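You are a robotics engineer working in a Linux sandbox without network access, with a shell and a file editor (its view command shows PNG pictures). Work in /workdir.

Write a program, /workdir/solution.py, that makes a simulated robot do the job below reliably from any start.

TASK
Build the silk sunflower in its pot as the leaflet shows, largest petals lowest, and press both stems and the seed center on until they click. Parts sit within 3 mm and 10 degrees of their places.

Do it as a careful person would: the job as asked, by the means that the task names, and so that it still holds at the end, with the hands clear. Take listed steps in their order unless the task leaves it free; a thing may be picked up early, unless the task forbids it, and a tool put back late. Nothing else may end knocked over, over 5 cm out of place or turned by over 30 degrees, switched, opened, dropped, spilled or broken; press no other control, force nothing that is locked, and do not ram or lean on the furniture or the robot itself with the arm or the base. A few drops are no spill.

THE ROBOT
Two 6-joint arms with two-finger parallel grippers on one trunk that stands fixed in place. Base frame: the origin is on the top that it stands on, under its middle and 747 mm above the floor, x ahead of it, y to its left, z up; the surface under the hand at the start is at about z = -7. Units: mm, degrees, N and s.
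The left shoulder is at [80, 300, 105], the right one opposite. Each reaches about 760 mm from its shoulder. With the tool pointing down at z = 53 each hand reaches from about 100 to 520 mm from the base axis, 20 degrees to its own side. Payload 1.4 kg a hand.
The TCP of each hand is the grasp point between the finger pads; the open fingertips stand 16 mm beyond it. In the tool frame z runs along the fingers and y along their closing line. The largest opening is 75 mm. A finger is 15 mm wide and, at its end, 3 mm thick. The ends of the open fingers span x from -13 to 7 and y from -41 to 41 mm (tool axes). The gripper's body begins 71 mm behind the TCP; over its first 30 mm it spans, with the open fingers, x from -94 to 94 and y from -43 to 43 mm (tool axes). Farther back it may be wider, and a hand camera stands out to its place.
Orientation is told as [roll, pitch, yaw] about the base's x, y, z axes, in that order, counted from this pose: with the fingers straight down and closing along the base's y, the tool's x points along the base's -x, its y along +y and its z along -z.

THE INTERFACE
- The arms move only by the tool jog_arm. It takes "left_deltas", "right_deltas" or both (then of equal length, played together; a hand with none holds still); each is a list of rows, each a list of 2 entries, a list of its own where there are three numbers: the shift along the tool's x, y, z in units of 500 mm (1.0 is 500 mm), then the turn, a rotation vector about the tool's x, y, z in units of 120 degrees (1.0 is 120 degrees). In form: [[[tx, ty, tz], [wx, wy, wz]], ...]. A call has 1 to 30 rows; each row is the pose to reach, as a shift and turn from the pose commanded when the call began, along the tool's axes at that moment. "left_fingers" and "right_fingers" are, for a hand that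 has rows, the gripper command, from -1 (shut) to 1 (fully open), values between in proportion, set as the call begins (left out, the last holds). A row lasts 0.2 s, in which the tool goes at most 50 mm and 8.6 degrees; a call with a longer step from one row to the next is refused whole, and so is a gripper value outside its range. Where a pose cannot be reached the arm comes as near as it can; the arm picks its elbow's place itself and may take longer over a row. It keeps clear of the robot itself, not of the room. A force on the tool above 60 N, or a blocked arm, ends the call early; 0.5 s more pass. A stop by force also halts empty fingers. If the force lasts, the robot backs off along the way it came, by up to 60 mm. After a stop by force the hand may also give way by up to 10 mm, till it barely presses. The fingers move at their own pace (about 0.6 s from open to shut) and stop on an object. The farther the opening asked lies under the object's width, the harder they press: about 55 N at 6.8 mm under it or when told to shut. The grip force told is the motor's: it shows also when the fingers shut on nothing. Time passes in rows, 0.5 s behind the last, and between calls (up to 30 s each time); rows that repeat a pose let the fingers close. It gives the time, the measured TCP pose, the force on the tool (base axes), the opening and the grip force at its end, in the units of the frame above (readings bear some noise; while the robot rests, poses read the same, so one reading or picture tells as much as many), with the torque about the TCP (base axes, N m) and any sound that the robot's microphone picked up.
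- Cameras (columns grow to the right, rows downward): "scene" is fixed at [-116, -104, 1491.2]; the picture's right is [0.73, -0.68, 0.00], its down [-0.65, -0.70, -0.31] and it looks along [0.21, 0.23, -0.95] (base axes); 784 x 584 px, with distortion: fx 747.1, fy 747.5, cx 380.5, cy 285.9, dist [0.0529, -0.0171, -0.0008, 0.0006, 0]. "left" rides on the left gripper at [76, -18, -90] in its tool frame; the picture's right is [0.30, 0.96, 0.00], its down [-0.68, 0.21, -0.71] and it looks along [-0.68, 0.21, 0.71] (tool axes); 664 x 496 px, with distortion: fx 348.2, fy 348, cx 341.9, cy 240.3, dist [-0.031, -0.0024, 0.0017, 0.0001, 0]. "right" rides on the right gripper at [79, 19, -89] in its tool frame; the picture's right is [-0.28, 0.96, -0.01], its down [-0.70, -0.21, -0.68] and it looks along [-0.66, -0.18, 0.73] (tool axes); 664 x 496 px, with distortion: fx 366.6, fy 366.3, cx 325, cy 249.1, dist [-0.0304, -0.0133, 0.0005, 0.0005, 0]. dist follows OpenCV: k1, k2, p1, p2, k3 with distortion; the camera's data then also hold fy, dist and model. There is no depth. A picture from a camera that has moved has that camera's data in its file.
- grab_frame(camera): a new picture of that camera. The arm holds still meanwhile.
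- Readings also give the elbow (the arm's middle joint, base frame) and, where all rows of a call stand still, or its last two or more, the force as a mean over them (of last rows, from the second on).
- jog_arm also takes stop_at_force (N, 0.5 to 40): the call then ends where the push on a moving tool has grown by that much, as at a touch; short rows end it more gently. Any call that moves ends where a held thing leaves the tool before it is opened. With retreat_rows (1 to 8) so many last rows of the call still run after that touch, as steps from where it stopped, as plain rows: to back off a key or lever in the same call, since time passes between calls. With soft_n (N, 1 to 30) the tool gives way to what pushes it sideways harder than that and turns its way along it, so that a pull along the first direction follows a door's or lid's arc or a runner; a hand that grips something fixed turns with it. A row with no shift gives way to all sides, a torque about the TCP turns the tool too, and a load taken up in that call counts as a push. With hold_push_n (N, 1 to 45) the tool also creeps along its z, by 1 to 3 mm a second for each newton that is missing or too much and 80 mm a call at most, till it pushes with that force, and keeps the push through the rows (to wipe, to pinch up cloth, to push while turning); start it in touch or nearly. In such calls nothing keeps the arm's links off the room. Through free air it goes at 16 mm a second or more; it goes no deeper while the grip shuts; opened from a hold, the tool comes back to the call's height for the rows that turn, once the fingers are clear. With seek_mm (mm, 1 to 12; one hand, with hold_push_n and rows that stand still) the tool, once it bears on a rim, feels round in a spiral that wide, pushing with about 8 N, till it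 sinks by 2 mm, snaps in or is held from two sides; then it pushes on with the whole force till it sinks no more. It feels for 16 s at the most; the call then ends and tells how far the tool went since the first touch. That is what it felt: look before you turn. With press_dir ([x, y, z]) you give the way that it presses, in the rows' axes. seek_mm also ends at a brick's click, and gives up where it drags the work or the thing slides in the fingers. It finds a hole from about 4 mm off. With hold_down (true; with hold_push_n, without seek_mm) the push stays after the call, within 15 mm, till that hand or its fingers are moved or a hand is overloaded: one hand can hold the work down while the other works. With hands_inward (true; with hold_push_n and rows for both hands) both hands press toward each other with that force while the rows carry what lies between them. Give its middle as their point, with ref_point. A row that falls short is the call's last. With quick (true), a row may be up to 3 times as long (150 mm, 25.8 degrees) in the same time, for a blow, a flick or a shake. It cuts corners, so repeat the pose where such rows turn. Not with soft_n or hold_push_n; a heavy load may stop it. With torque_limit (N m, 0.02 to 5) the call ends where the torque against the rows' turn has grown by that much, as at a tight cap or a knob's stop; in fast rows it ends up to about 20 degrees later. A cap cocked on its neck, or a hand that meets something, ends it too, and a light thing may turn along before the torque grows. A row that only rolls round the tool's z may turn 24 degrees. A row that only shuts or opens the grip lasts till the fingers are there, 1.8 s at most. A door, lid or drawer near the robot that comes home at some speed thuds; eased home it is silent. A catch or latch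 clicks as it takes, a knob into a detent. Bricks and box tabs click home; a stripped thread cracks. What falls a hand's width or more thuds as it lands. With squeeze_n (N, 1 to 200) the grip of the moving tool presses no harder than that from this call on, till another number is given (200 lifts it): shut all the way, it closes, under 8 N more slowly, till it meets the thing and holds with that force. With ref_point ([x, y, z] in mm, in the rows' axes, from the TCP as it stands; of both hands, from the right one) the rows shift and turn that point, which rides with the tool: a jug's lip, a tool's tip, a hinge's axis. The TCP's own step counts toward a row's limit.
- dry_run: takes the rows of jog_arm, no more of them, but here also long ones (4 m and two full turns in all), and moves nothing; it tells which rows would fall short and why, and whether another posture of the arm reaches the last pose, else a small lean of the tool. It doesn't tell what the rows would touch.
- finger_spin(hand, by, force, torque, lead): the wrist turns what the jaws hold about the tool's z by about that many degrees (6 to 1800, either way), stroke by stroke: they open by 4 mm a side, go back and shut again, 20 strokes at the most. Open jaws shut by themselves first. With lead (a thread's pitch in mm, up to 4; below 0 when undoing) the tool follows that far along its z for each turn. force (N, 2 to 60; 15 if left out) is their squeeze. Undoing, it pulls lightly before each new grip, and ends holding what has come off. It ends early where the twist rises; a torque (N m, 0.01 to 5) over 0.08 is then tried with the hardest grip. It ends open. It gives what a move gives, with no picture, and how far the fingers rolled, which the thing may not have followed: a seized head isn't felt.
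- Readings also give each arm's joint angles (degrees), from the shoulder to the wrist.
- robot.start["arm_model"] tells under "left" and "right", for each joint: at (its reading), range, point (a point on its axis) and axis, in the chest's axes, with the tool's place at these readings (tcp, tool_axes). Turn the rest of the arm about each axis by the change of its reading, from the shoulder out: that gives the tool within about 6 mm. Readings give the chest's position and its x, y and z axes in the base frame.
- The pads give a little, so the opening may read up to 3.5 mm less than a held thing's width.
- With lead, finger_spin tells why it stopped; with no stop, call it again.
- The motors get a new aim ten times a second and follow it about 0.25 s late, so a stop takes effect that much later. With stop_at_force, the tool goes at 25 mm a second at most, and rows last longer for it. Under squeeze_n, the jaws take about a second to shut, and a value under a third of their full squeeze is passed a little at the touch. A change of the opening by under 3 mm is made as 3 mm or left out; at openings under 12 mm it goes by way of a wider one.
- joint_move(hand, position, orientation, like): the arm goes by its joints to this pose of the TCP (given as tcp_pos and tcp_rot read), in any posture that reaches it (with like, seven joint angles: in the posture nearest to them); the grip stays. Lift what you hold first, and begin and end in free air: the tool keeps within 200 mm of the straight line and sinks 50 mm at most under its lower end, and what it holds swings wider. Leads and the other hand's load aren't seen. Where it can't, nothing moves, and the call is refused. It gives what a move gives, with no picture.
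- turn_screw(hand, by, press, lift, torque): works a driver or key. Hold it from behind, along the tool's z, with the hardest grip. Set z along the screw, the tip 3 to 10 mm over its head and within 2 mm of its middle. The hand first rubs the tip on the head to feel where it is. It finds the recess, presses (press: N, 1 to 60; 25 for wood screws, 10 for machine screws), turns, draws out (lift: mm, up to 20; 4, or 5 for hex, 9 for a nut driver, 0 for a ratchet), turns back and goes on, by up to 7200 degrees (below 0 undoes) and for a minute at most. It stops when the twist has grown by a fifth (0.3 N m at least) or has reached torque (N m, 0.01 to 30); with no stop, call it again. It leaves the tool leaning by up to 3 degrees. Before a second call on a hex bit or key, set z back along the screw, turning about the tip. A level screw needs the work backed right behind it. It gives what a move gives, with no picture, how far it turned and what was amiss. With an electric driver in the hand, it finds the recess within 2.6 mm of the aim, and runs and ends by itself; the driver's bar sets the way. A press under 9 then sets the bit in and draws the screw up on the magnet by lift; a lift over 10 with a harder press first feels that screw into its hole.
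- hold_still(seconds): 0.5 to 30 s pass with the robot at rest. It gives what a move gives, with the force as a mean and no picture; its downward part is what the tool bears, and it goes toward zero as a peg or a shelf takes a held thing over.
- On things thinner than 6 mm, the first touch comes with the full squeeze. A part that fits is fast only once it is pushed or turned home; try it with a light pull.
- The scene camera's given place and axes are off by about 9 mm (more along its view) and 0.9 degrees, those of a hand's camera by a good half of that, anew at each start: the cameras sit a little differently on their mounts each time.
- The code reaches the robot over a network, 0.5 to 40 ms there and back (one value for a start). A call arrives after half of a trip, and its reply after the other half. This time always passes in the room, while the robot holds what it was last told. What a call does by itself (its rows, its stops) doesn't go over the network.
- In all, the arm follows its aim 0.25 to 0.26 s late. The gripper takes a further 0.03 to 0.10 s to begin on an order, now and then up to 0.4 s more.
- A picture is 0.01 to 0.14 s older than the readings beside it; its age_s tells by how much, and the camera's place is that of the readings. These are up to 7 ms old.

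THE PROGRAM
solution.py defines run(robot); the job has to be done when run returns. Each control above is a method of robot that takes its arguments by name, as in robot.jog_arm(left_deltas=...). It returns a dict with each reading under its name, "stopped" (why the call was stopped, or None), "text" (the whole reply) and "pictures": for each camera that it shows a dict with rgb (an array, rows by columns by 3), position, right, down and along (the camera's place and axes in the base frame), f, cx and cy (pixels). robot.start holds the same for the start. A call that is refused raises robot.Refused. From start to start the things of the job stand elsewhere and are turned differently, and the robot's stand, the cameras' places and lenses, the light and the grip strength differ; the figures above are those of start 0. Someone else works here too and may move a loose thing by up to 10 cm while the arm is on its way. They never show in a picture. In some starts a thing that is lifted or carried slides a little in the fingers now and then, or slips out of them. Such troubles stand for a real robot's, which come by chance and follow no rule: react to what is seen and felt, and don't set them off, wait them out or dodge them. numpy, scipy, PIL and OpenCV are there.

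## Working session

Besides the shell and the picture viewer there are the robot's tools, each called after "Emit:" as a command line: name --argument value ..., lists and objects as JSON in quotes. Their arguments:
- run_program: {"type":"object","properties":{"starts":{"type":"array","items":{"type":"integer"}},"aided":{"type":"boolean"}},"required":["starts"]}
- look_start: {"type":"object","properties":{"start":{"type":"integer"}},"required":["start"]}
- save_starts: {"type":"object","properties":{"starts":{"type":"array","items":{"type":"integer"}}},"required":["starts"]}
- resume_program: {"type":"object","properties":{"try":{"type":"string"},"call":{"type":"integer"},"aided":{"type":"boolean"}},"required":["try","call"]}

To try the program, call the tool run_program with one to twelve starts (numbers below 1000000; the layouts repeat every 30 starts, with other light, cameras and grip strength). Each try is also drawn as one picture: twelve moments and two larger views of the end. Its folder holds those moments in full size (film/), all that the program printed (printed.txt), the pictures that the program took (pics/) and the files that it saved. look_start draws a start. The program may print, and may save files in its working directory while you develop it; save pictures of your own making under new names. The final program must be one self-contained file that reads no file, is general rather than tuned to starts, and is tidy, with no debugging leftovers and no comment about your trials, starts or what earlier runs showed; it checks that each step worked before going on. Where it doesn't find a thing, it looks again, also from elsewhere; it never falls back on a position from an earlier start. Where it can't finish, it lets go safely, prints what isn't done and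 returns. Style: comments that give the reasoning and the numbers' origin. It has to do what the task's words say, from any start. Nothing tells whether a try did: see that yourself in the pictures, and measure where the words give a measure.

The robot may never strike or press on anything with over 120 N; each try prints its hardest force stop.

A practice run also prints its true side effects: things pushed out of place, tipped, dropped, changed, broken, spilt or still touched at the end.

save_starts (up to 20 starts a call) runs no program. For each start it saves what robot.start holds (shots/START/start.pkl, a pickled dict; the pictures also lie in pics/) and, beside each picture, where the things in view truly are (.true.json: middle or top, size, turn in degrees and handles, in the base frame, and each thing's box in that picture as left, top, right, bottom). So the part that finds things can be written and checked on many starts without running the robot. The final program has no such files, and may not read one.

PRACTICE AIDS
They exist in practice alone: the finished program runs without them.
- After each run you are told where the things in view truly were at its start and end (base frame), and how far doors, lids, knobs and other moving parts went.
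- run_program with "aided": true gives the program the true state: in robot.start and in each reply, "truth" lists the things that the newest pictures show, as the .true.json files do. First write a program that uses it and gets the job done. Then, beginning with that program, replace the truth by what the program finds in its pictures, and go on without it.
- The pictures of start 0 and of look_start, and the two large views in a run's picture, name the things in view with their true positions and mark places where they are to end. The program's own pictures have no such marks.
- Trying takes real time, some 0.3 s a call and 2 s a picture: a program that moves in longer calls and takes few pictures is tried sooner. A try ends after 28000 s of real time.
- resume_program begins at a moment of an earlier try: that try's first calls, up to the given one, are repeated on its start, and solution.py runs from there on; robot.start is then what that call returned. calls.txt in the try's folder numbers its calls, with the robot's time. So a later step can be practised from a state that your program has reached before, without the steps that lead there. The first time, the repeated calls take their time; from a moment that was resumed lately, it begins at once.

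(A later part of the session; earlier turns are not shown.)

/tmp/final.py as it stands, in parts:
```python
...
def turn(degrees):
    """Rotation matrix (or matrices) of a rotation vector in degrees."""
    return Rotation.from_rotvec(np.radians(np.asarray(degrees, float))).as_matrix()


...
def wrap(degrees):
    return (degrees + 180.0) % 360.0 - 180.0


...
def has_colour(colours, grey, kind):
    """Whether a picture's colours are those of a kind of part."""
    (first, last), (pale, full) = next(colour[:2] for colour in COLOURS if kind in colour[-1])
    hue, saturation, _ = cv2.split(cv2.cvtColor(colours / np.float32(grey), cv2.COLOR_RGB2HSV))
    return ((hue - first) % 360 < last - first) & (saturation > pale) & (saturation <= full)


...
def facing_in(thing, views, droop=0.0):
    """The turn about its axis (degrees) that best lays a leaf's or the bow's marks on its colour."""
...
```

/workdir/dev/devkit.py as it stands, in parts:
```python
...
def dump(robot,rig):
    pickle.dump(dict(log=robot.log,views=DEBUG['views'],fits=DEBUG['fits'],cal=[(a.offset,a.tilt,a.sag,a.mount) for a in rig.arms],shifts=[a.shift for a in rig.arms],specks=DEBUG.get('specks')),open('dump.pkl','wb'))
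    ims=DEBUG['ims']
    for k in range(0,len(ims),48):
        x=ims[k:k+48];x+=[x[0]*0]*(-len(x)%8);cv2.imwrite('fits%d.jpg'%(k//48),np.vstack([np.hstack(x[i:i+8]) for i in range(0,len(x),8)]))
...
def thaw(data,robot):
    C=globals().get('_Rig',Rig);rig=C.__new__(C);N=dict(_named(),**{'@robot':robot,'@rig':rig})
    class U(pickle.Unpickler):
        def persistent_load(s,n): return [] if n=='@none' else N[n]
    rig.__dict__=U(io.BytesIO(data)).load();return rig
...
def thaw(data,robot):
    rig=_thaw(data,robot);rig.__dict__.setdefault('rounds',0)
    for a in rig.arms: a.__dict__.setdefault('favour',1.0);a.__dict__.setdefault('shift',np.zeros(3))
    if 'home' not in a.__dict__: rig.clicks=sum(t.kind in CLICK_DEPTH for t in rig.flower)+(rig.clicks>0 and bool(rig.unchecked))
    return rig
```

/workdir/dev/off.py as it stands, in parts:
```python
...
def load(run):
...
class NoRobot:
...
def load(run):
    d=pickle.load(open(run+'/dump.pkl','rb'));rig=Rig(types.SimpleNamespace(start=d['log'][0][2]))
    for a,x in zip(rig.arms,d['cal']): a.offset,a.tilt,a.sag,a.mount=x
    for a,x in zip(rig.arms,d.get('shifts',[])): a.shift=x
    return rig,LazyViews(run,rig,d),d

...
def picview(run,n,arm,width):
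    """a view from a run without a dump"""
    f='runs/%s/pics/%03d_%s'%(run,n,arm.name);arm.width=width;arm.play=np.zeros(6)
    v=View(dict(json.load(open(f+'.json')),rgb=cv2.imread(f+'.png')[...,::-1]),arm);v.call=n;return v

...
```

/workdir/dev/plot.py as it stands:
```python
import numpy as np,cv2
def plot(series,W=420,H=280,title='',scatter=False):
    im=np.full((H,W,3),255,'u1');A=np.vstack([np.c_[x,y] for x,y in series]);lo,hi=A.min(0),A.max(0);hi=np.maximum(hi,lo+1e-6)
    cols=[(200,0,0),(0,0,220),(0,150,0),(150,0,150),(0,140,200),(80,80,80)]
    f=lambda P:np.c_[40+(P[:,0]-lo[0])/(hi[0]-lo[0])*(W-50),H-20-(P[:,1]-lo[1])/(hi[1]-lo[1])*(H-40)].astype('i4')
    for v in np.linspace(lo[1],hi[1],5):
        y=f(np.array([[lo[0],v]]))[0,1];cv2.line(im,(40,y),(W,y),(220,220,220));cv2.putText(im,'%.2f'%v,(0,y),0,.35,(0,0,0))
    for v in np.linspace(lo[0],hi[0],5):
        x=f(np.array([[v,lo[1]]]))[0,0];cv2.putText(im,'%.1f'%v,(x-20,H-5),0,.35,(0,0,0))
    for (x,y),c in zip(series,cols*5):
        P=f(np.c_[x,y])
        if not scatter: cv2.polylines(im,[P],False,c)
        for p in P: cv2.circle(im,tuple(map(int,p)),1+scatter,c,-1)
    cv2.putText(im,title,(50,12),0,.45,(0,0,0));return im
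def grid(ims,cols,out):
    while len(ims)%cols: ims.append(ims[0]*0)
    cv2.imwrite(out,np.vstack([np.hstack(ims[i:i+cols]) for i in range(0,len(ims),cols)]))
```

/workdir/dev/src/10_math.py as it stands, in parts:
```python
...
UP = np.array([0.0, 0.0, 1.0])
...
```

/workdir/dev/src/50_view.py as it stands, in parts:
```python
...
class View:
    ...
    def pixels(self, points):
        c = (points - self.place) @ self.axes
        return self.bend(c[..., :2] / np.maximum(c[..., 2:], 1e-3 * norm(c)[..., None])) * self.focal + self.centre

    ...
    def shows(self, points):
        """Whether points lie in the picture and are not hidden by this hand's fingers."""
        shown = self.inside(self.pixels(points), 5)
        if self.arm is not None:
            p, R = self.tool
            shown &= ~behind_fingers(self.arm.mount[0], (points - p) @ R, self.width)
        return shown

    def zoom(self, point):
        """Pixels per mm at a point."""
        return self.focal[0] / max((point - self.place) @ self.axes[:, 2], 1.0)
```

Emit:
resume_program --try "054_start124" --call 348 --aided true

```text
start 124: the program ran to its end; ended at 575 s after 1 calls; force stops 0; side effects: sf leaf1 is still touched; picture: runs/056_start124/film.png
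truly, at the start (base frame, mm): weighted cream planter middle [179.0, -5.0, 33.0], turned 67.0 degrees; red bow collar middle [306.0, -353.0, 7.0], turned -126.0 degrees; silk leaf middle [154.0, -192.0, 7.0], turned 83.0 degrees; silk leaf middle [426.0, -231.0, 7.0], turned -51.0 degrees; green calyx middle [571.0, 232.0, 3.0], turned 56.0 degrees; large petal ring middle [249.0, 163.0, 4.0], turned -58.0 degrees; middle petal ring middle [452.0, 570.0, 5.0], turned -114.0 degrees; small petal ring middle [514.0, 353.0, 4.0], turned -95.0 degrees; long lower stem middle [388.0, -105.0, 54.0], turned -93.0 degrees; thick upper stem middle [440.0, -61.0, 51.0], turned -24.0 degrees; brown seed center middle [471.0, -322.0, 9.0], turned 29.0 degrees; stem block middle [414.0, -83.0, 17.0], turned -49.0 degrees; leaflet middle [630.0, -145.0, 133.0], turned -82.0 degrees
truly, at the end (base frame, mm): weighted cream planter middle [180.0, -7.0, 33.0], turned 67.0 degrees; red bow collar middle [170.0, -20.0, 82.0], turned -40.0 degrees; silk leaf middle [154.0, -192.0, 7.0], turned 83.0 degrees; silk leaf middle [216.0, -29.0, 127.0], turned -30.0 degrees; green calyx middle [571.0, 232.0, 3.0], turned 56.0 degrees; large petal ring middle [249.0, 163.0, 4.0], turned -58.0 degrees; middle petal ring middle [452.0, 570.0, 5.0], turned -114.0 degrees; small petal ring middle [514.0, 353.0, 4.0], turned -95.0 degrees; long lower stem middle [180.0, -7.0, 88.0], turned -54.0 degrees; thick upper stem middle [440.0, -61.0, 51.0], turned -24.0 degrees; brown seed center middle [471.0, -322.0, 9.0], turned 29.0 degrees; stem block middle [414.0, -83.0, 17.0], turned -50.0 degrees
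[171.5, -7.3, 141.1] [-1.4, -1.5, 5.7] [('weighted', [180.0, -7.0, 33.0], 67.0, 0), ('red bow ', [170.0, -20.0, 82.0], -40.0, 0), ('long low', [180.0, -7.0, 88.0], -54.0, 0)]
```

Emit:
resume_program --try "054_start124" --call 366 --aided true

```text
start 124: the program ran to its end; ended at 588 s after 1 calls; force stops 0; side effects: sf leaf1 is still touched; picture: runs/057_start124/film.png
truly, at the start (base frame, mm): weighted cream planter middle [179.0, -5.0, 33.0], turned 67.0 degrees; red bow collar middle [306.0, -353.0, 7.0], turned -126.0 degrees; silk leaf middle [154.0, -192.0, 7.0], turned 83.0 degrees; silk leaf middle [426.0, -231.0, 7.0], turned -51.0 degrees; green calyx middle [571.0, 232.0, 3.0], turned 56.0 degrees; large petal ring middle [249.0, 163.0, 4.0], turned -58.0 degrees; middle petal ring middle [452.0, 570.0, 5.0], turned -114.0 degrees; small petal ring middle [514.0, 353.0, 4.0], turned -95.0 degrees; long lower stem middle [388.0, -105.0, 54.0], turned -93.0 degrees; thick upper stem middle [440.0, -61.0, 51.0], turned -24.0 degrees; brown seed center middle [471.0, -322.0, 9.0], turned 29.0 degrees; stem block middle [414.0, -83.0, 17.0], turned -49.0 degrees; leaflet middle [630.0, -145.0, 133.0], turned -82.0 degrees
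truly, at the end (base frame, mm): weighted cream planter middle [181.0, -8.0, 33.0], turned 67.0 degrees; red bow collar middle [182.0, 7.0, 82.0], turned 177.0 degrees; silk leaf middle [154.0, -192.0, 7.0], turned 83.0 degrees; silk leaf middle [217.0, -30.0, 98.0], turned -31.0 degrees; green calyx middle [571.0, 232.0, 3.0], turned 56.0 degrees; large petal ring middle [249.0, 163.0, 4.0], turned -58.0 degrees; middle petal ring middle [452.0, 570.0, 5.0], turned -114.0 degrees; small petal ring middle [514.0, 353.0, 4.0], turned -95.0 degrees; long lower stem middle [181.0, -8.0, 88.0], turned -54.0 degrees; thick upper stem middle [440.0, -61.0, 51.0], turned -24.0 degrees; brown seed center middle [471.0, -322.0, 9.0], turned 29.0 degrees; stem block middle [414.0, -83.0, 17.0], turned -50.0 degrees
[171.5, -8.4, 111.3] [-1.3, -0.7, 8.3] [('weighted', [181.0, -8.0, 33.0], 67.0, 0), ('red bow ', [182.0, 7.0, 82.0], 177.0, 1), ('long low', [181.0, -8.0, 88.0], -54.0, 0)]
```

Emit:
resume_program --try "054_start124" --call 362 --aided true

```text
start 124: the program ran to its end; ended at 585 s after 1 calls; force stops 0; side effects: sf bow is still touched; sf leaf1 is still touched; picture: runs/058_start124/film.png
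truly, at the start (base frame, mm): weighted cream planter middle [179.0, -5.0, 33.0], turned 67.0 degrees; red bow collar middle [306.0, -353.0, 7.0], turned -126.0 degrees; silk leaf middle [154.0, -192.0, 7.0], turned 83.0 degrees; silk leaf middle [426.0, -231.0, 7.0], turned -51.0 degrees; green calyx middle [571.0, 232.0, 3.0], turned 56.0 degrees; large petal ring middle [249.0, 163.0, 4.0], turned -58.0 degrees; middle petal ring middle [452.0, 570.0, 5.0], turned -114.0 degrees; small petal ring middle [514.0, 353.0, 4.0], turned -95.0 degrees; long lower stem middle [388.0, -105.0, 54.0], turned -93.0 degrees; thick upper stem middle [440.0, -61.0, 51.0], turned -24.0 degrees; brown seed center middle [471.0, -322.0, 9.0], turned 29.0 degrees; stem block middle [414.0, -83.0, 17.0], turned -49.0 degrees; leaflet middle [630.0, -145.0, 133.0], turned -82.0 degrees
truly, at the end (base frame, mm): weighted cream planter middle [180.0, -7.0, 33.0], turned 67.0 degrees; red bow collar middle [181.0, 9.0, 82.0], turned 177.0 degrees; silk leaf middle [154.0, -192.0, 7.0], turned 83.0 degrees; silk leaf middle [216.0, -28.0, 98.0], turned -31.0 degrees; green calyx middle [571.0, 232.0, 3.0], turned 56.0 degrees; large petal ring middle [249.0, 163.0, 4.0], turned -58.0 degrees; middle petal ring middle [452.0, 570.0, 5.0], turned -114.0 degrees; small petal ring middle [514.0, 353.0, 4.0], turned -95.0 degrees; long lower stem middle [180.0, -7.0, 88.0], turned -54.0 degrees; thick upper stem middle [440.0, -61.0, 51.0], turned -24.0 degrees; brown seed center middle [471.0, -322.0, 9.0], turned 29.0 degrees; stem block middle [414.0, -83.0, 17.0], turned -50.0 degrees
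[171.0, -7.1, 111.5] [-0.8, -0.2, 4.7] [('weighted', [180.0, -7.0, 33.0], 67.0, 0), ('red bow ', [181.0, 9.0, 82.0], 177.0, 0), ('long low', [180.0, -7.0, 88.0], -54.0, 0)]
```

Emit:
resume_program --try "054_start124" --call 356 --aided true

```text
start 124: the program ran to its end; ended at 581 s after 1 calls; force stops 0; side effects: sf leaf1 is still touched; picture: runs/059_start124/film.png
truly, at the start (base frame, mm): weighted cream planter middle [179.0, -5.0, 33.0], turned 67.0 degrees; red bow collar middle [306.0, -353.0, 7.0], turned -126.0 degrees; silk leaf middle [154.0, -192.0, 7.0], turned 83.0 degrees; silk leaf middle [426.0, -231.0, 7.0], turned -51.0 degrees; green calyx middle [571.0, 232.0, 3.0], turned 56.0 degrees; large petal ring middle [249.0, 163.0, 4.0], turned -58.0 degrees; middle petal ring middle [452.0, 570.0, 5.0], turned -114.0 degrees; small petal ring middle [514.0, 353.0, 4.0], turned -95.0 degrees; long lower stem middle [388.0, -105.0, 54.0], turned -93.0 degrees; thick upper stem middle [440.0, -61.0, 51.0], turned -24.0 degrees; brown seed center middle [471.0, -322.0, 9.0], turned 29.0 degrees; stem block middle [414.0, -83.0, 17.0], turned -49.0 degrees; leaflet middle [630.0, -145.0, 133.0], turned -82.0 degrees
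truly, at the end (base frame, mm): weighted cream planter middle [180.0, -7.0, 33.0], turned 67.0 degrees; red bow collar middle [181.0, 10.0, 82.0], turned 177.0 degrees; silk leaf middle [154.0, -192.0, 7.0], turned 83.0 degrees; silk leaf middle [216.0, -27.0, 102.0], turned -30.0 degrees; green calyx middle [571.0, 232.0, 3.0], turned 56.0 degrees; large petal ring middle [249.0, 163.0, 4.0], turned -58.0 degrees; middle petal ring middle [452.0, 570.0, 5.0], turned -114.0 degrees; small petal ring middle [514.0, 353.0, 4.0], turned -95.0 degrees; long lower stem middle [180.0, -7.0, 88.0], turned -54.0 degrees; thick upper stem middle [440.0, -61.0, 51.0], turned -24.0 degrees; brown seed center middle [471.0, -322.0, 9.0], turned 29.0 degrees; stem block middle [414.0, -83.0, 17.0], turned -50.0 degrees
[171.0, -6.1, 116.1] [-0.8, -0.1, 1.5] [('weighted', [180.0, -7.0, 33.0], 67.0, 0), ('red bow ', [181.0, 10.0, 82.0], 177.0, 0), ('long low', [180.0, -7.0, 88.0], -54.0, 0)]
```

```bash
cd /workdir && cat > /tmp/m.py <<'EOF'
import glob,cv2,numpy as np
ims=[]
for r in ('056','059','058'):
    f=sorted(glob.glob('runs/%s_start124/pics/*left.png'%r))[-1];im=np.ascontiguousarray(cv2.imread(f)[::-1,::-1])[170:470,180:500]
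    im=cv2.resize((255*(im/255.)**.6).astype('u1'),None,fx=1.6,fy=1.6,interpolation=cv2.INTER_CUBIC);cv2.putText(im,f[-12:],(4,22),0,.8,(0,0,255),2);ims.append(im)
cv2.imwrite('viz/a.jpg',np.hstack(ims))
EOF
python3 /tmp/m.py
```

```text
(no output)
```

View /workdir/viz/a.jpg

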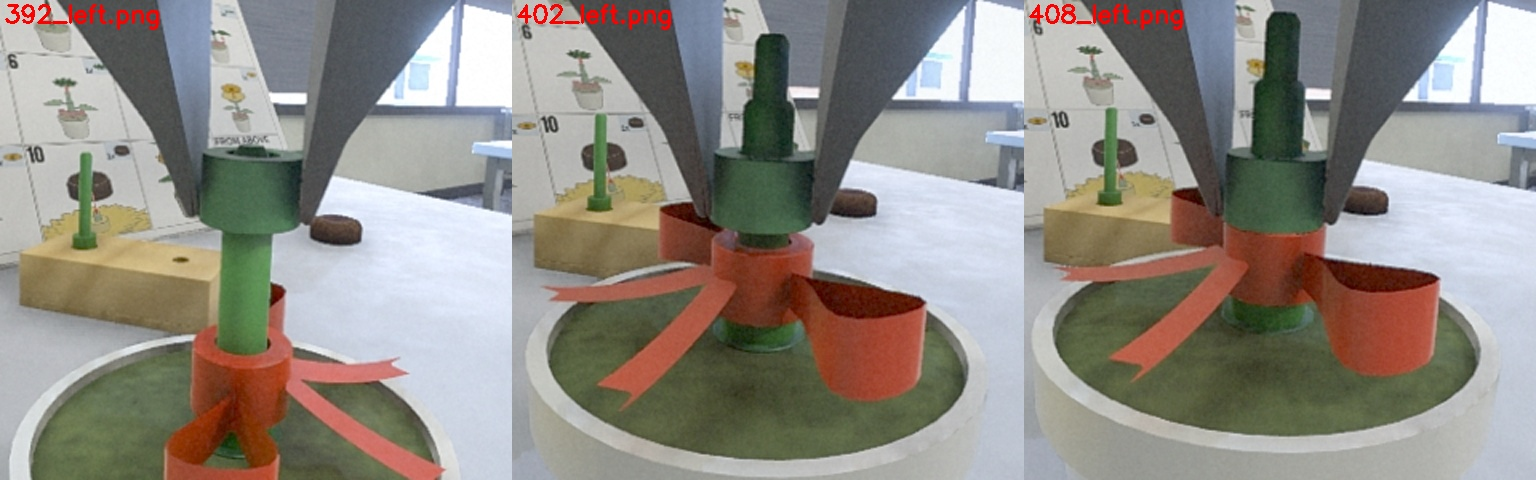

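```bash
cd /workdir && cat dev/src/50_view.py | sed -n 1,88p | grep -n "def shows" -A12; cat dev/src/70_rig.py | sed -n 3,32p; cat > /tmp/t.py <<'EOF'
from off import *
import re
out=[]
for run in sorted(glob.glob('runs/04[067]_*')+glob.glob('runs/055_*')+glob.glob('runs/039_*')):
    rig,V,d=load(run);L=open(run+'/notes.txt').read();S=pickle.load(open(run+'/snaps.pkl','rb'))
    ins=[(m[1],int(m[3])) for m in re.finditer(r'\n(.*): .* mm high, (\d+) degrees askew, leans \d+ (\d+)',L)];row=[]
    for k,c in ins:
        if k!='leaf': continue
        at=max(a for a in S if a<c);R=thaw(S[at],NoRobot());rig.grey=R.grey;bow=R.flower[2]
        y=[t['yaw'] for e in d['log'][:c] for t in e[2].get('truth') or [] if 'bow' in t['name']][-1]
        v=V.at(at-5,at)
        a=facing_in(bow,v[-1:]) if v else np.nan
        bow2=thaw(S[min(a for a in S if a>=c)],NoRobot()).flower[2];b=facing_in(bow2,V.at(at+1,c)[-2:])
        row.append('%4.0f%4.0f (%2.0f)'%(a,b,wrap(y-bow.facing)))
    print(run[5:],' | '.join(row))
    if run.endswith('055_start124'):
        arm=rig.arms[0];print('spun',[facing_in(bow2,[picview('054_start124',n,arm,w) for n in ns]) for ns,w in (([415],22),([420,422],75),([482],22),([487,489],75))])
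EOF
PYTHONPATH=$PYTHONPATH:dev python3 /tmp/t.py
```

```text
76:    def shows(self, points):
77-        """Whether points lie in the picture and are not hidden by this hand's fingers."""
78-        shown = self.inside(self.pixels(points), 5)
79-        if self.arm is not None:
80-            p, R = self.tool
81-            shown &= ~behind_fingers(self.arm.mount[0], (points - p) @ R, self.width)
82-        return shown
83-
84-    def zoom(self, point):
85-        """Pixels per mm at a point."""
86-        return self.focal[0] / max((point - self.place) @ self.axes[:, 2], 1.0)
87-
88-
class Rig:
    """Both arms and what is known of the table."""

    def __init__(self, robot):
        self.robot, self.rng = robot, np.random.default_rng(0)
        self.table, self.scale, self.sized = -7.0, 1.0, False  # until the pot is measured
        self.headroom = 0.0  # how high over the table the arms stay while things on it are unknown
        self.wall = 0.0  # how far to the left the room is known to be free
        self.fixed = {}  # solids to keep clear of, by name
        self.loose = []  # the things that wait on the table
        self.flower = []  # the pot and the parts on it, from the bottom up
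        self.hints = []  # things that were glimpsed, to be looked at better when they are needed
        self.missed = []  # things that a close look did not show where they had been sighted
        self.places = [foot_of(side) for side in SIDES.values()]  # points known to be on the table
        self.grey = {}  # the table's colour by arm; None stands for the scene camera
        self.unchecked = []  # the part that has yet to be inspected: as it should sit, and as it was left
        self.fallen = set()  # kinds of parts that have slipped out of the fingers
        self.rounds = self.jams = self.corrections = 0  # of the present part
        self.faults = []  # what could not be set right
        self.facing, self.planned = 0.0, False  # the bearing of the bow's right loop, and whether it is chosen
        self.clicks = 0  # push fits that were heard to click, and not to pop open again
        self.working = None
        self.arms = [Arm(self, name) for name in SIDES]

    @property
    def clicks_owed(self):
        """How many push fits are still open, up to and with the present part."""
        return sum(kind in CLICK_DEPTH for kind in ORDER[:len(self.flower) + 1]) - self.clicks

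    def listen(self, reply):Traceback (most recent call last):
  File "/tmp/t.py", line 12, in <module>
    a=facing_in(bow,v[-1:]) if v else np.nan
      ~~~~~~~~~^^^^^^^^^^^^
  File "/workdir/dev/src/72_look.py", line 100, in facing_in
    coloured = has_colour(colours_at(view, view.pixels(points)), view.arm.rig.grey[view.arm], thing.kind)
                                                                 ~~~~~~~~~~~~~~~~~^^^^^^^^^^
KeyError: <off.Arm object at 0x7fef9a581550>
```

```bash
cd /workdir && sed -i 's/rig.grey=R.grey;/rig.grey={a:R.grey[b] for a,b in zip(rig.arms,R.arms)};/' /tmp/t.py && PYTHONPATH=$PYTHONPATH:dev python3 /tmp/t.py
```

```text
039_start39   -2  -2 ( 1) |    1  -5 ( 1)
039_start61    1   0 ( 1) |    0  -2 ( 1)
039_start64   -4   1 (-1) |  -57  -1 ( 0)
039_start66   -1   0 ( 1) |    1  -1 ( 1) |  nan   1 ( 2)
039_start67    3  61 ( 2) |    3  66 ( 2)
039_start69  123-120 (-0) |   -1  -1 (-0)
039_start71    0   1 ( 0) |   57   2 ( 1)
039_start74   -2  -3 (-2) |   -2  -2 (-2)
039_start75   -1  -1 ( 1) |    2   3 (-0)
039_start76  -57  -3 ( 0) |   11  -1 ( 0)
040_start77    0   1 ( 1) |    4   3 ( 1)
040_start78   -1  -3 ( 0) |    0   0 ( 0)
040_start80 
040_start82    0 -57 ( 1) |   -1-119 (-1)
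040_start83   -5   0 ( 1) |    3   2 ( 2)
040_start84    3  -3 (-1) |  121  -2 (-1)
040_start86 
040_start89   -2-116 ( 2) |   -2 -57 ( 2)
040_start90    1 115 ( 0) |    2   1 ( 1)
040_start92    0   0 (-0) |   -1   0 (-0)
046_start103    0   1 (-1) |    5  55 (-2)
046_start104    0  58 ( 1) |    3   1 ( 1)
046_start105   -3  -3 (-1) |    2   0 (-1)
046_start106    2   1 ( 1) |    0  -1 ( 1)
046_start107    0   1 ( 1) |    2   2 ( 1)
046_start108   -1   0 (-0) |    1   0 ( 1)
046_start109   -1   1 ( 1) |  nan  -3 (-1) |  -68  -4 (-2)
046_start110  -66   1 ( 3) |  126   3 ( 3)
046_start111    3  61 ( 1) |    1   3 ( 1)
046_start112    0   1 ( 2) |  nan -57 ( 3) |    5-109 ( 3)
047_start113   -1   3 ( 0) |    1  -1 ( 0)
047_start114    7   2 ( 2) |  124   1 ( 2)
047_start115   -1   1 ( 0) |    2   1 ( 0)
047_start116    3  -1 ( 2) |    2 -55 ( 2)
047_start117   -2   0 ( 1) |  122  -1 ( 1)
047_start118    1  -1 (-1) |   53 -59 (-2)
047_start119  -12  -3 (-0) |  nan   6 ( 8) |    4   4 ( 8)
047_start120   -6  -1 (-1) |    1  -1 (-1)
047_start121   -3  -5 (-3) |   -1  -2 (-3)
047_start122    1   1 ( 0) |  -60  56 ( 0)
055_start124   -1   1 (-0) |    1  54 ( 1)
spun [np.float64(-141.0), np.float64(153.0), np.float64(-146.0), np.float64(-86.0)]
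055_start129   73   0 ( 1) |    0  -1 ( 1)
```

```bash
cd /workdir && cat > /tmp/t.py <<'EOF'
from off import *
import re
cases=[]
for run in sorted(glob.glob('runs/04[067]_*')+glob.glob('runs/055_*')+glob.glob('runs/03[79]_*')):
    if not os.path.exists(run+'/snaps.pkl'): continue
    rig,V,d=load(run);L=open(run+'/notes.txt').read();S=pickle.load(open(run+'/snaps.pkl','rb'))
    ins=[(m[1],int(m[3])) for m in re.finditer(r'\n(.*): .* mm high, (\d+) degrees askew, leans \d+ (\d+)',L)]
    def add(tag,bow,vs,true):
        for v in vs:
            v.red=has_colour(v.smooth,rig.grey[v.arm],BOW);v.rgb=v.rgb[:,:,:0].copy();v.smooth=None
        cases.append((run[5:],tag,bow,vs,true))
    for k,c in ins:
        if k!='leaf': continue
        at=max(a for a in S if a<c);R=thaw(S[at],NoRobot());rig.grey={a:R.grey[b] for a,b in zip(rig.arms,R.arms)};bow=R.flower[2]
        y=[t['yaw'] for e in d['log'][:c] for t in e[2].get('truth') or [] if 'bow' in t['name']][-1]
        v=V.at(at-5,at);n=len(R.flower)-2
        if v: add('held%d'%n,bow,v[-1:],wrap(y-bow.facing))
        bow2=thaw(S[min(a for a in S if a>=c)],NoRobot()).flower[2];add('insp%d'%n,bow2,V.at(at+1,c)[-2:],wrap(y-bow.facing))
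    if run.endswith('055_start124'):
        for ns,w,t in (([415],22,'held1'),([420,422],75,'insp1'),([482],22,'held2'),([487,489],75,'insp2')): add(t,bow2,[picview('054_start124',n,rig.arms[0],w) for n in ns],-143)
    rig.robot=None
pickle.dump([(a,b,(c.p,c.R,c.scale),vs,t) for a,b,c,vs,t in cases],open('/tmp/bows.pkl','wb'));print(len(cases))
EOF
PYTHONPATH=$PYTHONPATH:dev python3 /tmp/t.py; ls -la /tmp/bows.pkl
cat > /tmp/u.py <<'EOF'
from off import *
from scipy.spatial import cKDTree
C=pickle.load(open('/tmp/bows.pkl','rb'))
SHAPE=np.array([[s*(3+19*u),-11-30*u,-10-4.5*u] for u in np.linspace(0,1,9) for s in (1,-1)]
  +[[s*x,t*y,z] for x,y in ((0,9),(6,7),(12,0),(17,1),(22,3),(27,6),(32,9),(37,9),(41,6),(42,2)) for z in (-3,-8,-13) for s in (1,-1) for t in (1,-1)])
def curve(p,R,s,vs,turns):
    cost=np.zeros(len(turns));n=0
    for v in vs:
        px=np.argwhere(v.red[::3,::3])[:,::-1]*3.;z=v.zoom(p)
        D=np.array([cKDTree(v.pixels(p+s*SHAPE@(R@turn([0,0,a])).T)).query(px)[0]/z for a in turns])
        D=D[:,D.min(0)<4];cost+=np.clip(D-3,0,4).sum(1)/4*(3/z)**2;n+=D.shape[1]*(3/z)**2
    return cost,n
turns=np.arange(-180,180,3.);res=[]
for run,tag,(p,R,s),vs,true in C:
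    c,n=curve(p,R,s,vs,turns);res.append((run,tag,true,c,n))
pickle.dump(res,open('/tmp/res.pkl','wb'))
for run,tag,true,c,n in res:
    g=c[57:64].min()-c.min()
    if g>6 or abs(true)>5: print(run,tag,'true %.0f'%true,'best',turns[c.argmin()],'c0 %.0f min %.0f n %.0f'%(c[57:64].min(),c.min(),n))
for tag in ('held1','insp1','held2','insp2'):
    X=np.array([r[3] for r in res if r[1]==tag and abs(r[2])<5]);N=[r[4] for r in res if r[1]==tag]
    G=ndimage.minimum_filter1d(X,7,mode='wrap')-X.min(1,keepdims=True)
    print(tag,len(X),np.percentile(N,[5,50]),[(a,round((G[:,(60+a//3)%120]>40).mean(),2)) for a in (0,15,21,30,45,60,120,180)])
EOF
PYTHONPATH=$PYTHONPATH:dev python3 /tmp/u.py | sed 's/np.float64//g'
```

```text
209
-rw-r--r-- 1 agent agent 104538982 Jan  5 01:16 /tmp/bows.pkl
037_start63 held1 true -5 best -6.0 c0 25 min 25 n 1080
037_start63 insp1 true -5 best -6.0 c0 171 min 171 n 2715
037_start63 held2 true -4 best -57.0 c0 59 min 43 n 725
037_start64 held2 true 2 best 177.0 c0 60 min 46 n 1160
037_start65 held2 true 0 best -60.0 c0 7 min 1 n 147
037_start67 insp2 true -1 best 177.0 c0 46 min 25 n 1190
037_start72 held2 true 0 best -60.0 c0 22 min 15 n 327
037_start79 held1 true 1 best -57.0 c0 43 min 26 n 433
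037_start85 held2 true -1 best 54.0 c0 11 min 4 n 174
047_start119 insp1 true 8 best 6.0 c0 16 min 16 n 1630
047_start119 held2 true 8 best 6.0 c0 59 min 59 n 1573
047_start119 insp2 true 8 best 6.0 c0 118 min 118 n 1850
047_start120 held2 true -1 best -57.0 c0 11 min 5 n 211
055_start124 held1 true -143 best -141.0 c0 266 min 27 n 1116
055_start124 insp1 true -143 best -147.0 c0 697 min 132 n 1437
055_start124 held2 true -143 best -144.0 c0 528 min 59 n 1503
055_start124 insp2 true -143 best -147.0 c0 858 min 155 n 1686
held1 49 [ 59.64 648.47] [(0, (0.0)), (15, (0.47)), (21, (0.78)), (30, (0.88)), (45, (0.67)), (60, (0.59)), (120, (0.76)), (180, (0.88))]
insp1 51 [1088.29 1852.51] [(0, (0.0)), (15, (0.73)), (21, (0.94)), (30, (1.0)), (45, (1.0)), (60, (1.0)), (120, (1.0)), (180, (0.96))]
held2 49 [ 80.33 377.48] [(0, (0.0)), (15, (0.41)), (21, (0.84)), (30, (0.92)), (45, (0.51)), (60, (0.49)), (120, (0.9)), (180, (0.84))]
insp2 51 [ 511.96 1577.88] [(0, (0.0)), (15, (0.76)), (21, (0.94)), (30, (1.0)), (45, (0.98)), (60, (0.98)), (120, (1.0)), (180, (0.94))]
```

```bash
cd /workdir && head -30 dev/src/10_math.py && cat > /tmp/u.py <<'EOF'
from off import *
C=pickle.load(open('/tmp/bows.pkl','rb'));res=pickle.load(open('/tmp/res.pkl','rb'));turns=np.arange(-180.,180);M=[]
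for (run,tag,(p,R,s),vs,true),r in zip(C,res):
    if tag[0]!='i': continue
    pts=p+s*BOW.marks[:,:3]@(R@turn(np.multiply.outer(turns,UP))).transpose(0,2,1);sc=0
    for v in vs:
        px=np.clip(v.pixels(pts).round().astype(int),0,[663,495]);sc=sc+((v.red[px[...,1],px[...,0]]-.5)*v.shows(pts)*BOW.marks[:,3]).sum(1)
    M.append((run,tag,true,sc,np.interp(turns,np.arange(-180,180,3),r[3],period=360)))
for w in (0,1/30,1/15,1/8,1/4,1/2):
    E=np.array([[wrap(turns[ndimage.gaussian_filter1d(sc-w*c-.02*np.abs(wrap(turns-off)),2.5,mode='wrap').argmax()]-true) for off in (0,60,-60,120,180)] for _,_,true,sc,c in M])
    ok=np.abs(E[:,0])<12;print('%.3f'%w,(np.abs(E)>12).sum(0),E[ok,0].std().round(1),np.abs(E[ok,0]).max().round(),[(M[i][0],M[i][1],int(E[i,0])) for i in np.flatnonzero(~ok)][:4])
EOF
PYTHONPATH=$PYTHONPATH:dev python3 /tmp/u.py
```

```text
"""Builds the silk sunflower: lower stem, bow, two leaves, upper stem, calyx, three petal rings, seed center.

The arms first calibrate themselves on what their cameras see, then look the table over. For each
part one hand measures part and peg with its own camera, grips the part, sees how it sits in the
fingers, threads it on while feeling for a touch, presses it until it clicks where it should, and
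looks at how it sits. When a step fails, what is known is brought up to date and it is tried again.

Units are mm, degrees and newtons. A pose is a place p and a matrix R whose columns are its axes.
"""
import re
from contextlib import suppress
from functools import cached_property, lru_cache

import cv2
import numpy as np
from scipy import ndimage
from scipy.spatial.transform import Rotation

UP = np.array([0.0, 0.0, 1.0])
TOOL_DOWN = np.diag([-1.0, 1.0, -1.0])  # tool axes at roll = pitch = yaw = 0


class Trouble(Exception):
    """A step did not work out; the message says what was seen or felt."""


class Cramped(Trouble):
    """No posture or path keeps the wanted room."""


0.000 [23 27 25 29 30] 2.3 6.0 [('037_start63', 'insp2', -53), ('037_start67', 'insp2', 73), ('037_start72', 'insp1', 59), ('037_start88', 'insp1', 56)]
0.033 [2 2 3 3 5] 2.4 7.0 [('037_start67', 'insp2', 73), ('046_start111', 'insp1', 59)]
0.067 [2 2 2 2 2] 2.3 6.0 [('037_start67', 'insp2', 171), ('046_start111', 'insp1', 59)]
0.125 [1 1 1 1 1] 2.2 6.0 [('037_start67', 'insp2', 172)]
0.250 [1 1 1 1 1] 2.1 6.0 [('037_start67', 'insp2', 175)]
0.500 [1 1 1 1 1] 2.1 6.0 [('037_start67', 'insp2', 177)]
```

```bash
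cd /workdir; ls; wc -l dev/src/*.py; cat solution.py | head -5; ls bak | tail -8
```

```text
bak
dev
pics
runs
shots
solution.py
start0
viz
    83 dev/src/10_math.py
    98 dev/src/20_kin.py
   152 dev/src/30_room.py
   257 dev/src/40_arm.py
    88 dev/src/50_view.py
   133 dev/src/60_calib.py
   193 dev/src/62_edges.py
   138 dev/src/64_parts.py
   122 dev/src/66_spot.py
    85 dev/src/70_rig.py
   158 dev/src/72_look.py
   230 dev/src/74_survey.py
   257 dev/src/80_pick.py
   400 dev/src/85_build.py
  2394 total
def run(robot):
    r = robot.grab_frame(camera="left")
    print(robot.start.get("left_tcp_pos"), robot.start.get("left_force"), [(t["name"][:8], t["centre"], t["yaw"], t["tilt"]) for t in r["truth"] if any(k in t["name"] for k in ("bow", "planter", "lower"))])
src_041540.tgz
src_041745.tgz
src_041851.tgz
src_041945.tgz
src_042135.tgz
src_042333.tgz
src_0707.tgz
src_0757.tgz
```

```bash
cd /workdir; cat dev/src/80_pick.py
```

```text
# ---------------------------------------------------------------------------------------------
# Gripping. The closing line is always level. The arm reaches high or far only with its fingers
# leaning forward, and a part keeps that lean from the table to the flower.
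# ---------------------------------------------------------------------------------------------
LEANS, BEARINGS = np.r_[-24.0, -12.0, 0:51:5], np.arange(0.0, 360, 10)
TIP_HALF, TIP_LENGTH = 5.9, 15.5  # the corners of a fingertip, from the TCP
SPARE_OPENING = 16.0
# Newtons. Push fits take up to 38 and friction some more; the robot stops at 60.
LASTING_PRESS, HARD_PRESS, MOST_PRESS = 19.0, 46.0, 54.0


def grip_pose(thing, yaw, lean):
    """The tool pose that has the thing's axis on the pads, a little ahead of their lowest corner."""
    tipped = swing(UP, thing.R[:, 2])
    R = tipped @ tool_axes(yaw, lean)
    lean = np.asarray(lean)[..., None]
    way = np.where(lean < 0, -1, 1)
    corner = thing.on_axis(thing.kind.depth) - level(yaw) @ tipped.T * way * (0.4 + 5.5 * (1 - np.abs(lean) / 55) ** 2)
    return corner - way * TIP_HALF * R[..., 0] - TIP_LENGTH * R[..., 2], R


def strongest_press(arm, q, spot, hand):
    """The push (N) up to which the robot lets the motors aim where they have to."""
    pushes = np.linspace(19, HARD_PRESS, 10)
    allowed = [(joint_room(arm.reading_for(aim)) > 0) & (clearance(arm, aim, hand) > SAFE_GAP)
               for aim in (q + push_offsets(arm.side, q, spot, push) for push in pushes)]
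    return np.r_[15, pushes][np.cumprod(allowed, 0).sum(0)]


def ease(arm, thing, rise, without, pressing=False):
    """For each lean and bearing, how well the arm holds the thing there and up to `rise` higher.

    From 0 to 8, by the room left to the joint stops and to things around; below 0 it cannot.
    """
    leans, yaws = (a.ravel() for a in np.meshgrid(LEANS, BEARINGS + thing.facing, indexing="ij"))
    p, R = grip_pose(thing, yaws, leans)
    q, room = zip(*(arm.solve(p + z * UP, R) for z in (0, rise / 2, rise)))
    score = np.minimum(np.min(room, 0) - 2.5, 8.0)
    hand = hand_balls(thing.kind.width + SPARE_OPENING, arm.told_mount[0])
    for postures in q:
        open_ = np.flatnonzero(score > 0)
        if len(open_):
            score[open_] = np.minimum(score[open_], (arm.gaps(postures[open_], hand, without) - SAFE_GAP) * 2)
    # Upright fingers straight ahead of a well bent arm are steadiest and best calibrated.
    score *= np.clip((q[0][:, 2] - 25) / 35, 0.2, 1) * np.where(steady(arm.side, q[0], 0.25), 1, 0.3)
    score *= 1 - 0.3 * np.abs(wrap(yaws - arm.heading(thing.p))) / 180 - 0.3 * np.abs(leans - 15) / 35
    open_ = np.flatnonzero(score > 0)
    if pressing and len(open_):
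        spot = ((thing.p - p)[:, None] @ R)[open_, 0]
        score[open_] *= (strongest_press(arm, q[0][open_], spot, hand) / HARD_PRESS) ** 5
    return score.reshape(len(LEANS), len(BEARINGS))


def lift_for(kind):
    """How far the hand comes and goes straight: past a stem's tip, or till the petals hang free."""
    return max(35.0, kind.depth + 14, 0 if kind in STEMS else 4 - kind.hanging[:, 3].min())


def table_ease(arm, thing, gone=()):
    return ease(arm, thing, lift_for(thing.kind), [thing, *gone])


class Grip:
    """The best way for an arm to take a thing, given its ease here and where the thing is to go."""

    def __init__(self, arm, thing, here, there):
        self.arm, self.thing = arm, thing
        if thing.kind.grips is None:
            both = np.minimum(here, there.max(1, keepdims=True))
        else:
            off = np.abs(wrap(2 * BEARINGS)) / 2 / thing.kind.grips
            both = np.where(off <= 1, np.minimum(here, there) * (1 - 0.4 * off ** 2), -1.0)
        row, column = np.unravel_index((both + 0.01 * here * (both > 0)).argmax(), both.shape)
        self.score, self.lean, self.yaw = both[row, column], LEANS[row], BEARINGS[column] + thing.facing


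def best(grips):
    return max(grips, key=lambda grip: grip.score * grip.arm.favour)


def confirm(arm, thing):
    """A last look: someone may have moved the thing while the hand was on its way.

    Also, the views of a far stretched arm can put the thing too near or too far. Its size in this
    picture tells that to about a millimetre.
    """
    model, views = thing.model.above(-thing.shown), [arm.look()]
    fit = fit_model(model, views, thing.p, thing.R, thing.scale, [0.8, 0.8, 0.3, 0.2, 0.2, 0, 0], 3.5)
    free = fit_model(model, views, thing.p, thing.R, thing.scale, [8.0, 8.0, 8.0, 0.2, 0.2, 0, 0], 10.0)
    if free.share > max(0.8, fit.share + 0.03) and 3.0 < norm(free.p - thing.p) < 15.0:
        fit = free
    elif fit.share < 0.42 or norm(fit.p - thing.p) > (4.5 if fit.share > 0.8 else 3.0):
        raise Missing(thing)
    thing.p = fit.p


def holds(arm, thing):
    """Whether the opening fits the thing; the pads give by up to 3.5 mm."""
    return -4.5 < arm.width - thing.kind.width * thing.scale < 2.5


def take(grip, rise):
    """Come straight down from `rise` above a thing and shut the fingers on it."""
    arm, thing, kind = grip.arm, grip.thing, grip.thing.kind
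    opening = kind.width * thing.scale + SPARE_OPENING
    p, R = grip_pose(thing, grip.yaw, grip.lean)
    spot = R.T @ (thing.p - p)
    arm.approach(p + rise * UP, R, opening + SPARE_OPENING)
    if thing in arm.rig.loose:
        confirm(arm, thing)
    arm.line(thing.p - R @ spot + 14 * UP, R, opening=opening)
    arm.centre(spot, thing.p + 12 * UP, 0.8)
    if not arm.creep(spot, thing.p, 3.0):
        if arm.point(spot)[2] > thing.p[2] + 2.5:
            raise Missing(thing)
        arm.relax()  # fingertips that bear on something jam as they shut
    arm.fingers(0.0, 200.0 if kind in (*STEMS, SEED) else 30.0)
    if not holds(arm, thing):
        arm.fingers(opening)
        raise Missing(thing)
    p, R = arm.pose
    arm.held = held = thing.moved(-R.T @ p, R.T)
    held.p[1] -= held.on_axis(kind.depth)[1]  # the pads have centred it


def pick(grip):
    arm, thing, kind = grip.arm, grip.thing, grip.thing.kind
    take(grip, lift_for(kind))
    arm.rig.loose.remove(thing)
    arm.source, arm.tries = thing, 0
    if kind in STEMS:  # out of its 29 mm hole, without dragging the block
        arm.creep(arm.held.on_axis(kind.length), thing.on_axis(kind.length) + 32 * thing.R[:, 2], 4.0, 0.5)
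    arm.withdraw()
    check_hold(arm)


def check_hold(arm, bumped=False):
    """See how the part sits in the fingers; True if it has turned there.

    One picture cannot tell a shift along its line of sight, so that is left as it was.
    """
    held, view = arm.held, arm.look()
    p, R = view.tool
    part = held.moved(p, R)
    pivot = part.on_axis(part.kind.depth - 3)
    ray = unit(pivot - view.place)
    side = unit(np.cross(ray, part.R[:, 2]))

    def fit_from(tip, turning, search):
        tipped = turn(tip * R[:, 1])
        return fit_model(part.model, [view], pivot + tipped @ (part.p - pivot), tipped @ part.R, part.scale,
                         [0.2, 3.0, 3.0, turning, turning, 0, 0.01], search, 0.0,
                         (pivot, np.stack([ray, side, np.cross(side, ray)], 1)))

    firm, free = fit_from(0, 0.4, 4.0), fit_from(0, 5.0, 4.0)
    if free.share < 0.7 and (firm.share < 0.5 or norm(firm.p - part.p) > 1.2):
        free = max([free] + [fit_from(tip, 5.0, 12.0) for tip in (0, 8, -8, 18, -18)],
                   key=lambda fit: fit.hits * fit.share)
    # A part that sits still often fits a little better when turned, so that alone proves nothing.
    likely = bumped and free.share > 0.75 and angle_between(free.R[:, 2], part.R[:, 2]) > 3.0
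    turned = free.hits > firm.hits * (1.1 if likely else 1.44)
    fit = free if turned else firm
    if not holds(arm, held) or fit.share < 0.4:
        raise Missing(held)
    if turned or norm(fit.p - part.p) > 2.5:
        print("The %s has slid in the fingers." % held.kind.name)
    held.p, held.R = R.T @ (fit.p - p), R.T @ fit.R
    return turned


def placing_pose(arm, target, easy):
    """The tool pose that has the held part upright at the target, from the table of ease there."""
    held = arm.held
    lean = np.degrees(np.arctan2(-held.R[0, 2], -held.R[2, 2]))
    yaw = target.facing - bearing_of(tool_axes(0.0, lean) @ held.R[:, 0])
    if held.kind.grips is None:
        yaw = target.facing + BEARINGS[easy[np.abs(LEANS - lean).argmin()].argmax()]
    R = tool_axes(yaw, lean)
    R = swing(R @ held.R[:, 2], UP) @ R
    return target.p - R @ held.p, R


def let_go(arm):
    """Open the fingers and draw the hand straight up; gives the part as it was left."""
    arm.relax()
    thing = arm.held.moved(*arm.pose)
    arm.fingers(thing.kind.width * thing.scale + SPARE_OPENING)
    arm.held = None
    arm.withdraw()
    return thing


def put_down(arm, place):
    """Lower the held part until the table bears it; a ring may stay standing on its drooped petals."""
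    kind = place.kind
    p, R = placing_pose(arm, place, table_ease(arm, place))
    arm.approach(p + lift_for(kind) * UP, R)
    end, goal = arm.held.on_axis(kind.length), place.on_axis(kind.length)
    if kind in STEMS:
        goal = at_height(enter(arm, place.on_axis(kind.tall - BLOCK.tall), sum(ASIDES, [])), goal[2])
    arm.creep(end, goal - 0.5 * UP, 4.0)
    arm.rig.loose.append(unsettled(place) if kind in RINGS else place)
    let_go(arm)


def free_places(rig, thing, count):
    """Places for a part with room round them, among points that are known to be on the table."""
    solids, places = rig.solids(without=[thing]), []
    for _ in range(1500):
        point = rig.rng.dirichlet(np.ones(3)) @ rig.rng.choice(rig.places, 3)
        place = Thing(thing.kind, at_height(point, rig.table + thing.kind.tall * rig.scale),
                      turn([0, 0, rig.rng.uniform(0, 360)]), rig.scale)
        if len(places) < count and norm(point - rig.flower[0].middle) > 160 and all(
                distance_to(solids, at_height(post.place, post.low + 5)) > post.radius + 16 for post in place.solids()):
            places.append(place)
    return places


def put_back(arm):
    """Set the held part down where it came from, or elsewhere if it has turned too far in the fingers for that."""
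    source = arm.source
    hand = hand_balls(source.kind.width + SPARE_OPENING, arm.told_mount[0])

    def room_at(place):
        p, R = placing_pose(arm, place, table_ease(arm, place))
        q, room = arm.solve(np.array([p, p + lift_for(place.kind) * UP]), np.array([R, R]))
        return min(*room, *arm.gaps(q, hand, [place]), 0.5 if place.kind in STEMS else 6.0)  # a stem needs its hole

    put_down(arm, max([source] + free_places(arm.rig, source, 30), key=room_at))


def set_aside(rig, thing, onward):
    """Move a part to a place from which an arm can take it on; `onward` is each arm's ease at its goal."""
    here, choices = {arm: table_ease(arm, thing) for arm in rig.arms}, []
    for place in free_places(rig, thing, 40):
        there = {arm: table_ease(arm, place, [thing]) for arm in rig.arms}
        first = best(Grip(arm, thing, here[arm], there[arm]) for arm in rig.arms)
        second = best(Grip(arm, place, there[arm], onward[arm]) for arm in rig.arms)
        if min(first.score, second.score) > 0:
            choices.append((first.score * second.score, first.arm, place))
    if not choices:
        raise Cramped("no way to take the %s" % thing.kind.name)
    _, arm, place = max(choices, key=lambda choice: choice[0])
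    print("Setting the %s down elsewhere, for a better grip." % thing.kind.name)
    fetch(rig.use(arm), thing, table_ease(arm, place, [thing]))
    put_down(arm, place)


def fetch(arm, thing, there):
    measure(arm, thing)
    grip = Grip(arm, thing, table_ease(arm, thing), there)
    if grip.score <= 0:
        raise Cramped("the %s arm has no grip on the %s" % (arm.name, thing.kind.name))
    note(thing.kind.name, arm.name, "score %.1f lean %d yaw %.0f" % (grip.score, grip.lean, grip.yaw))
    pick(grip)
```

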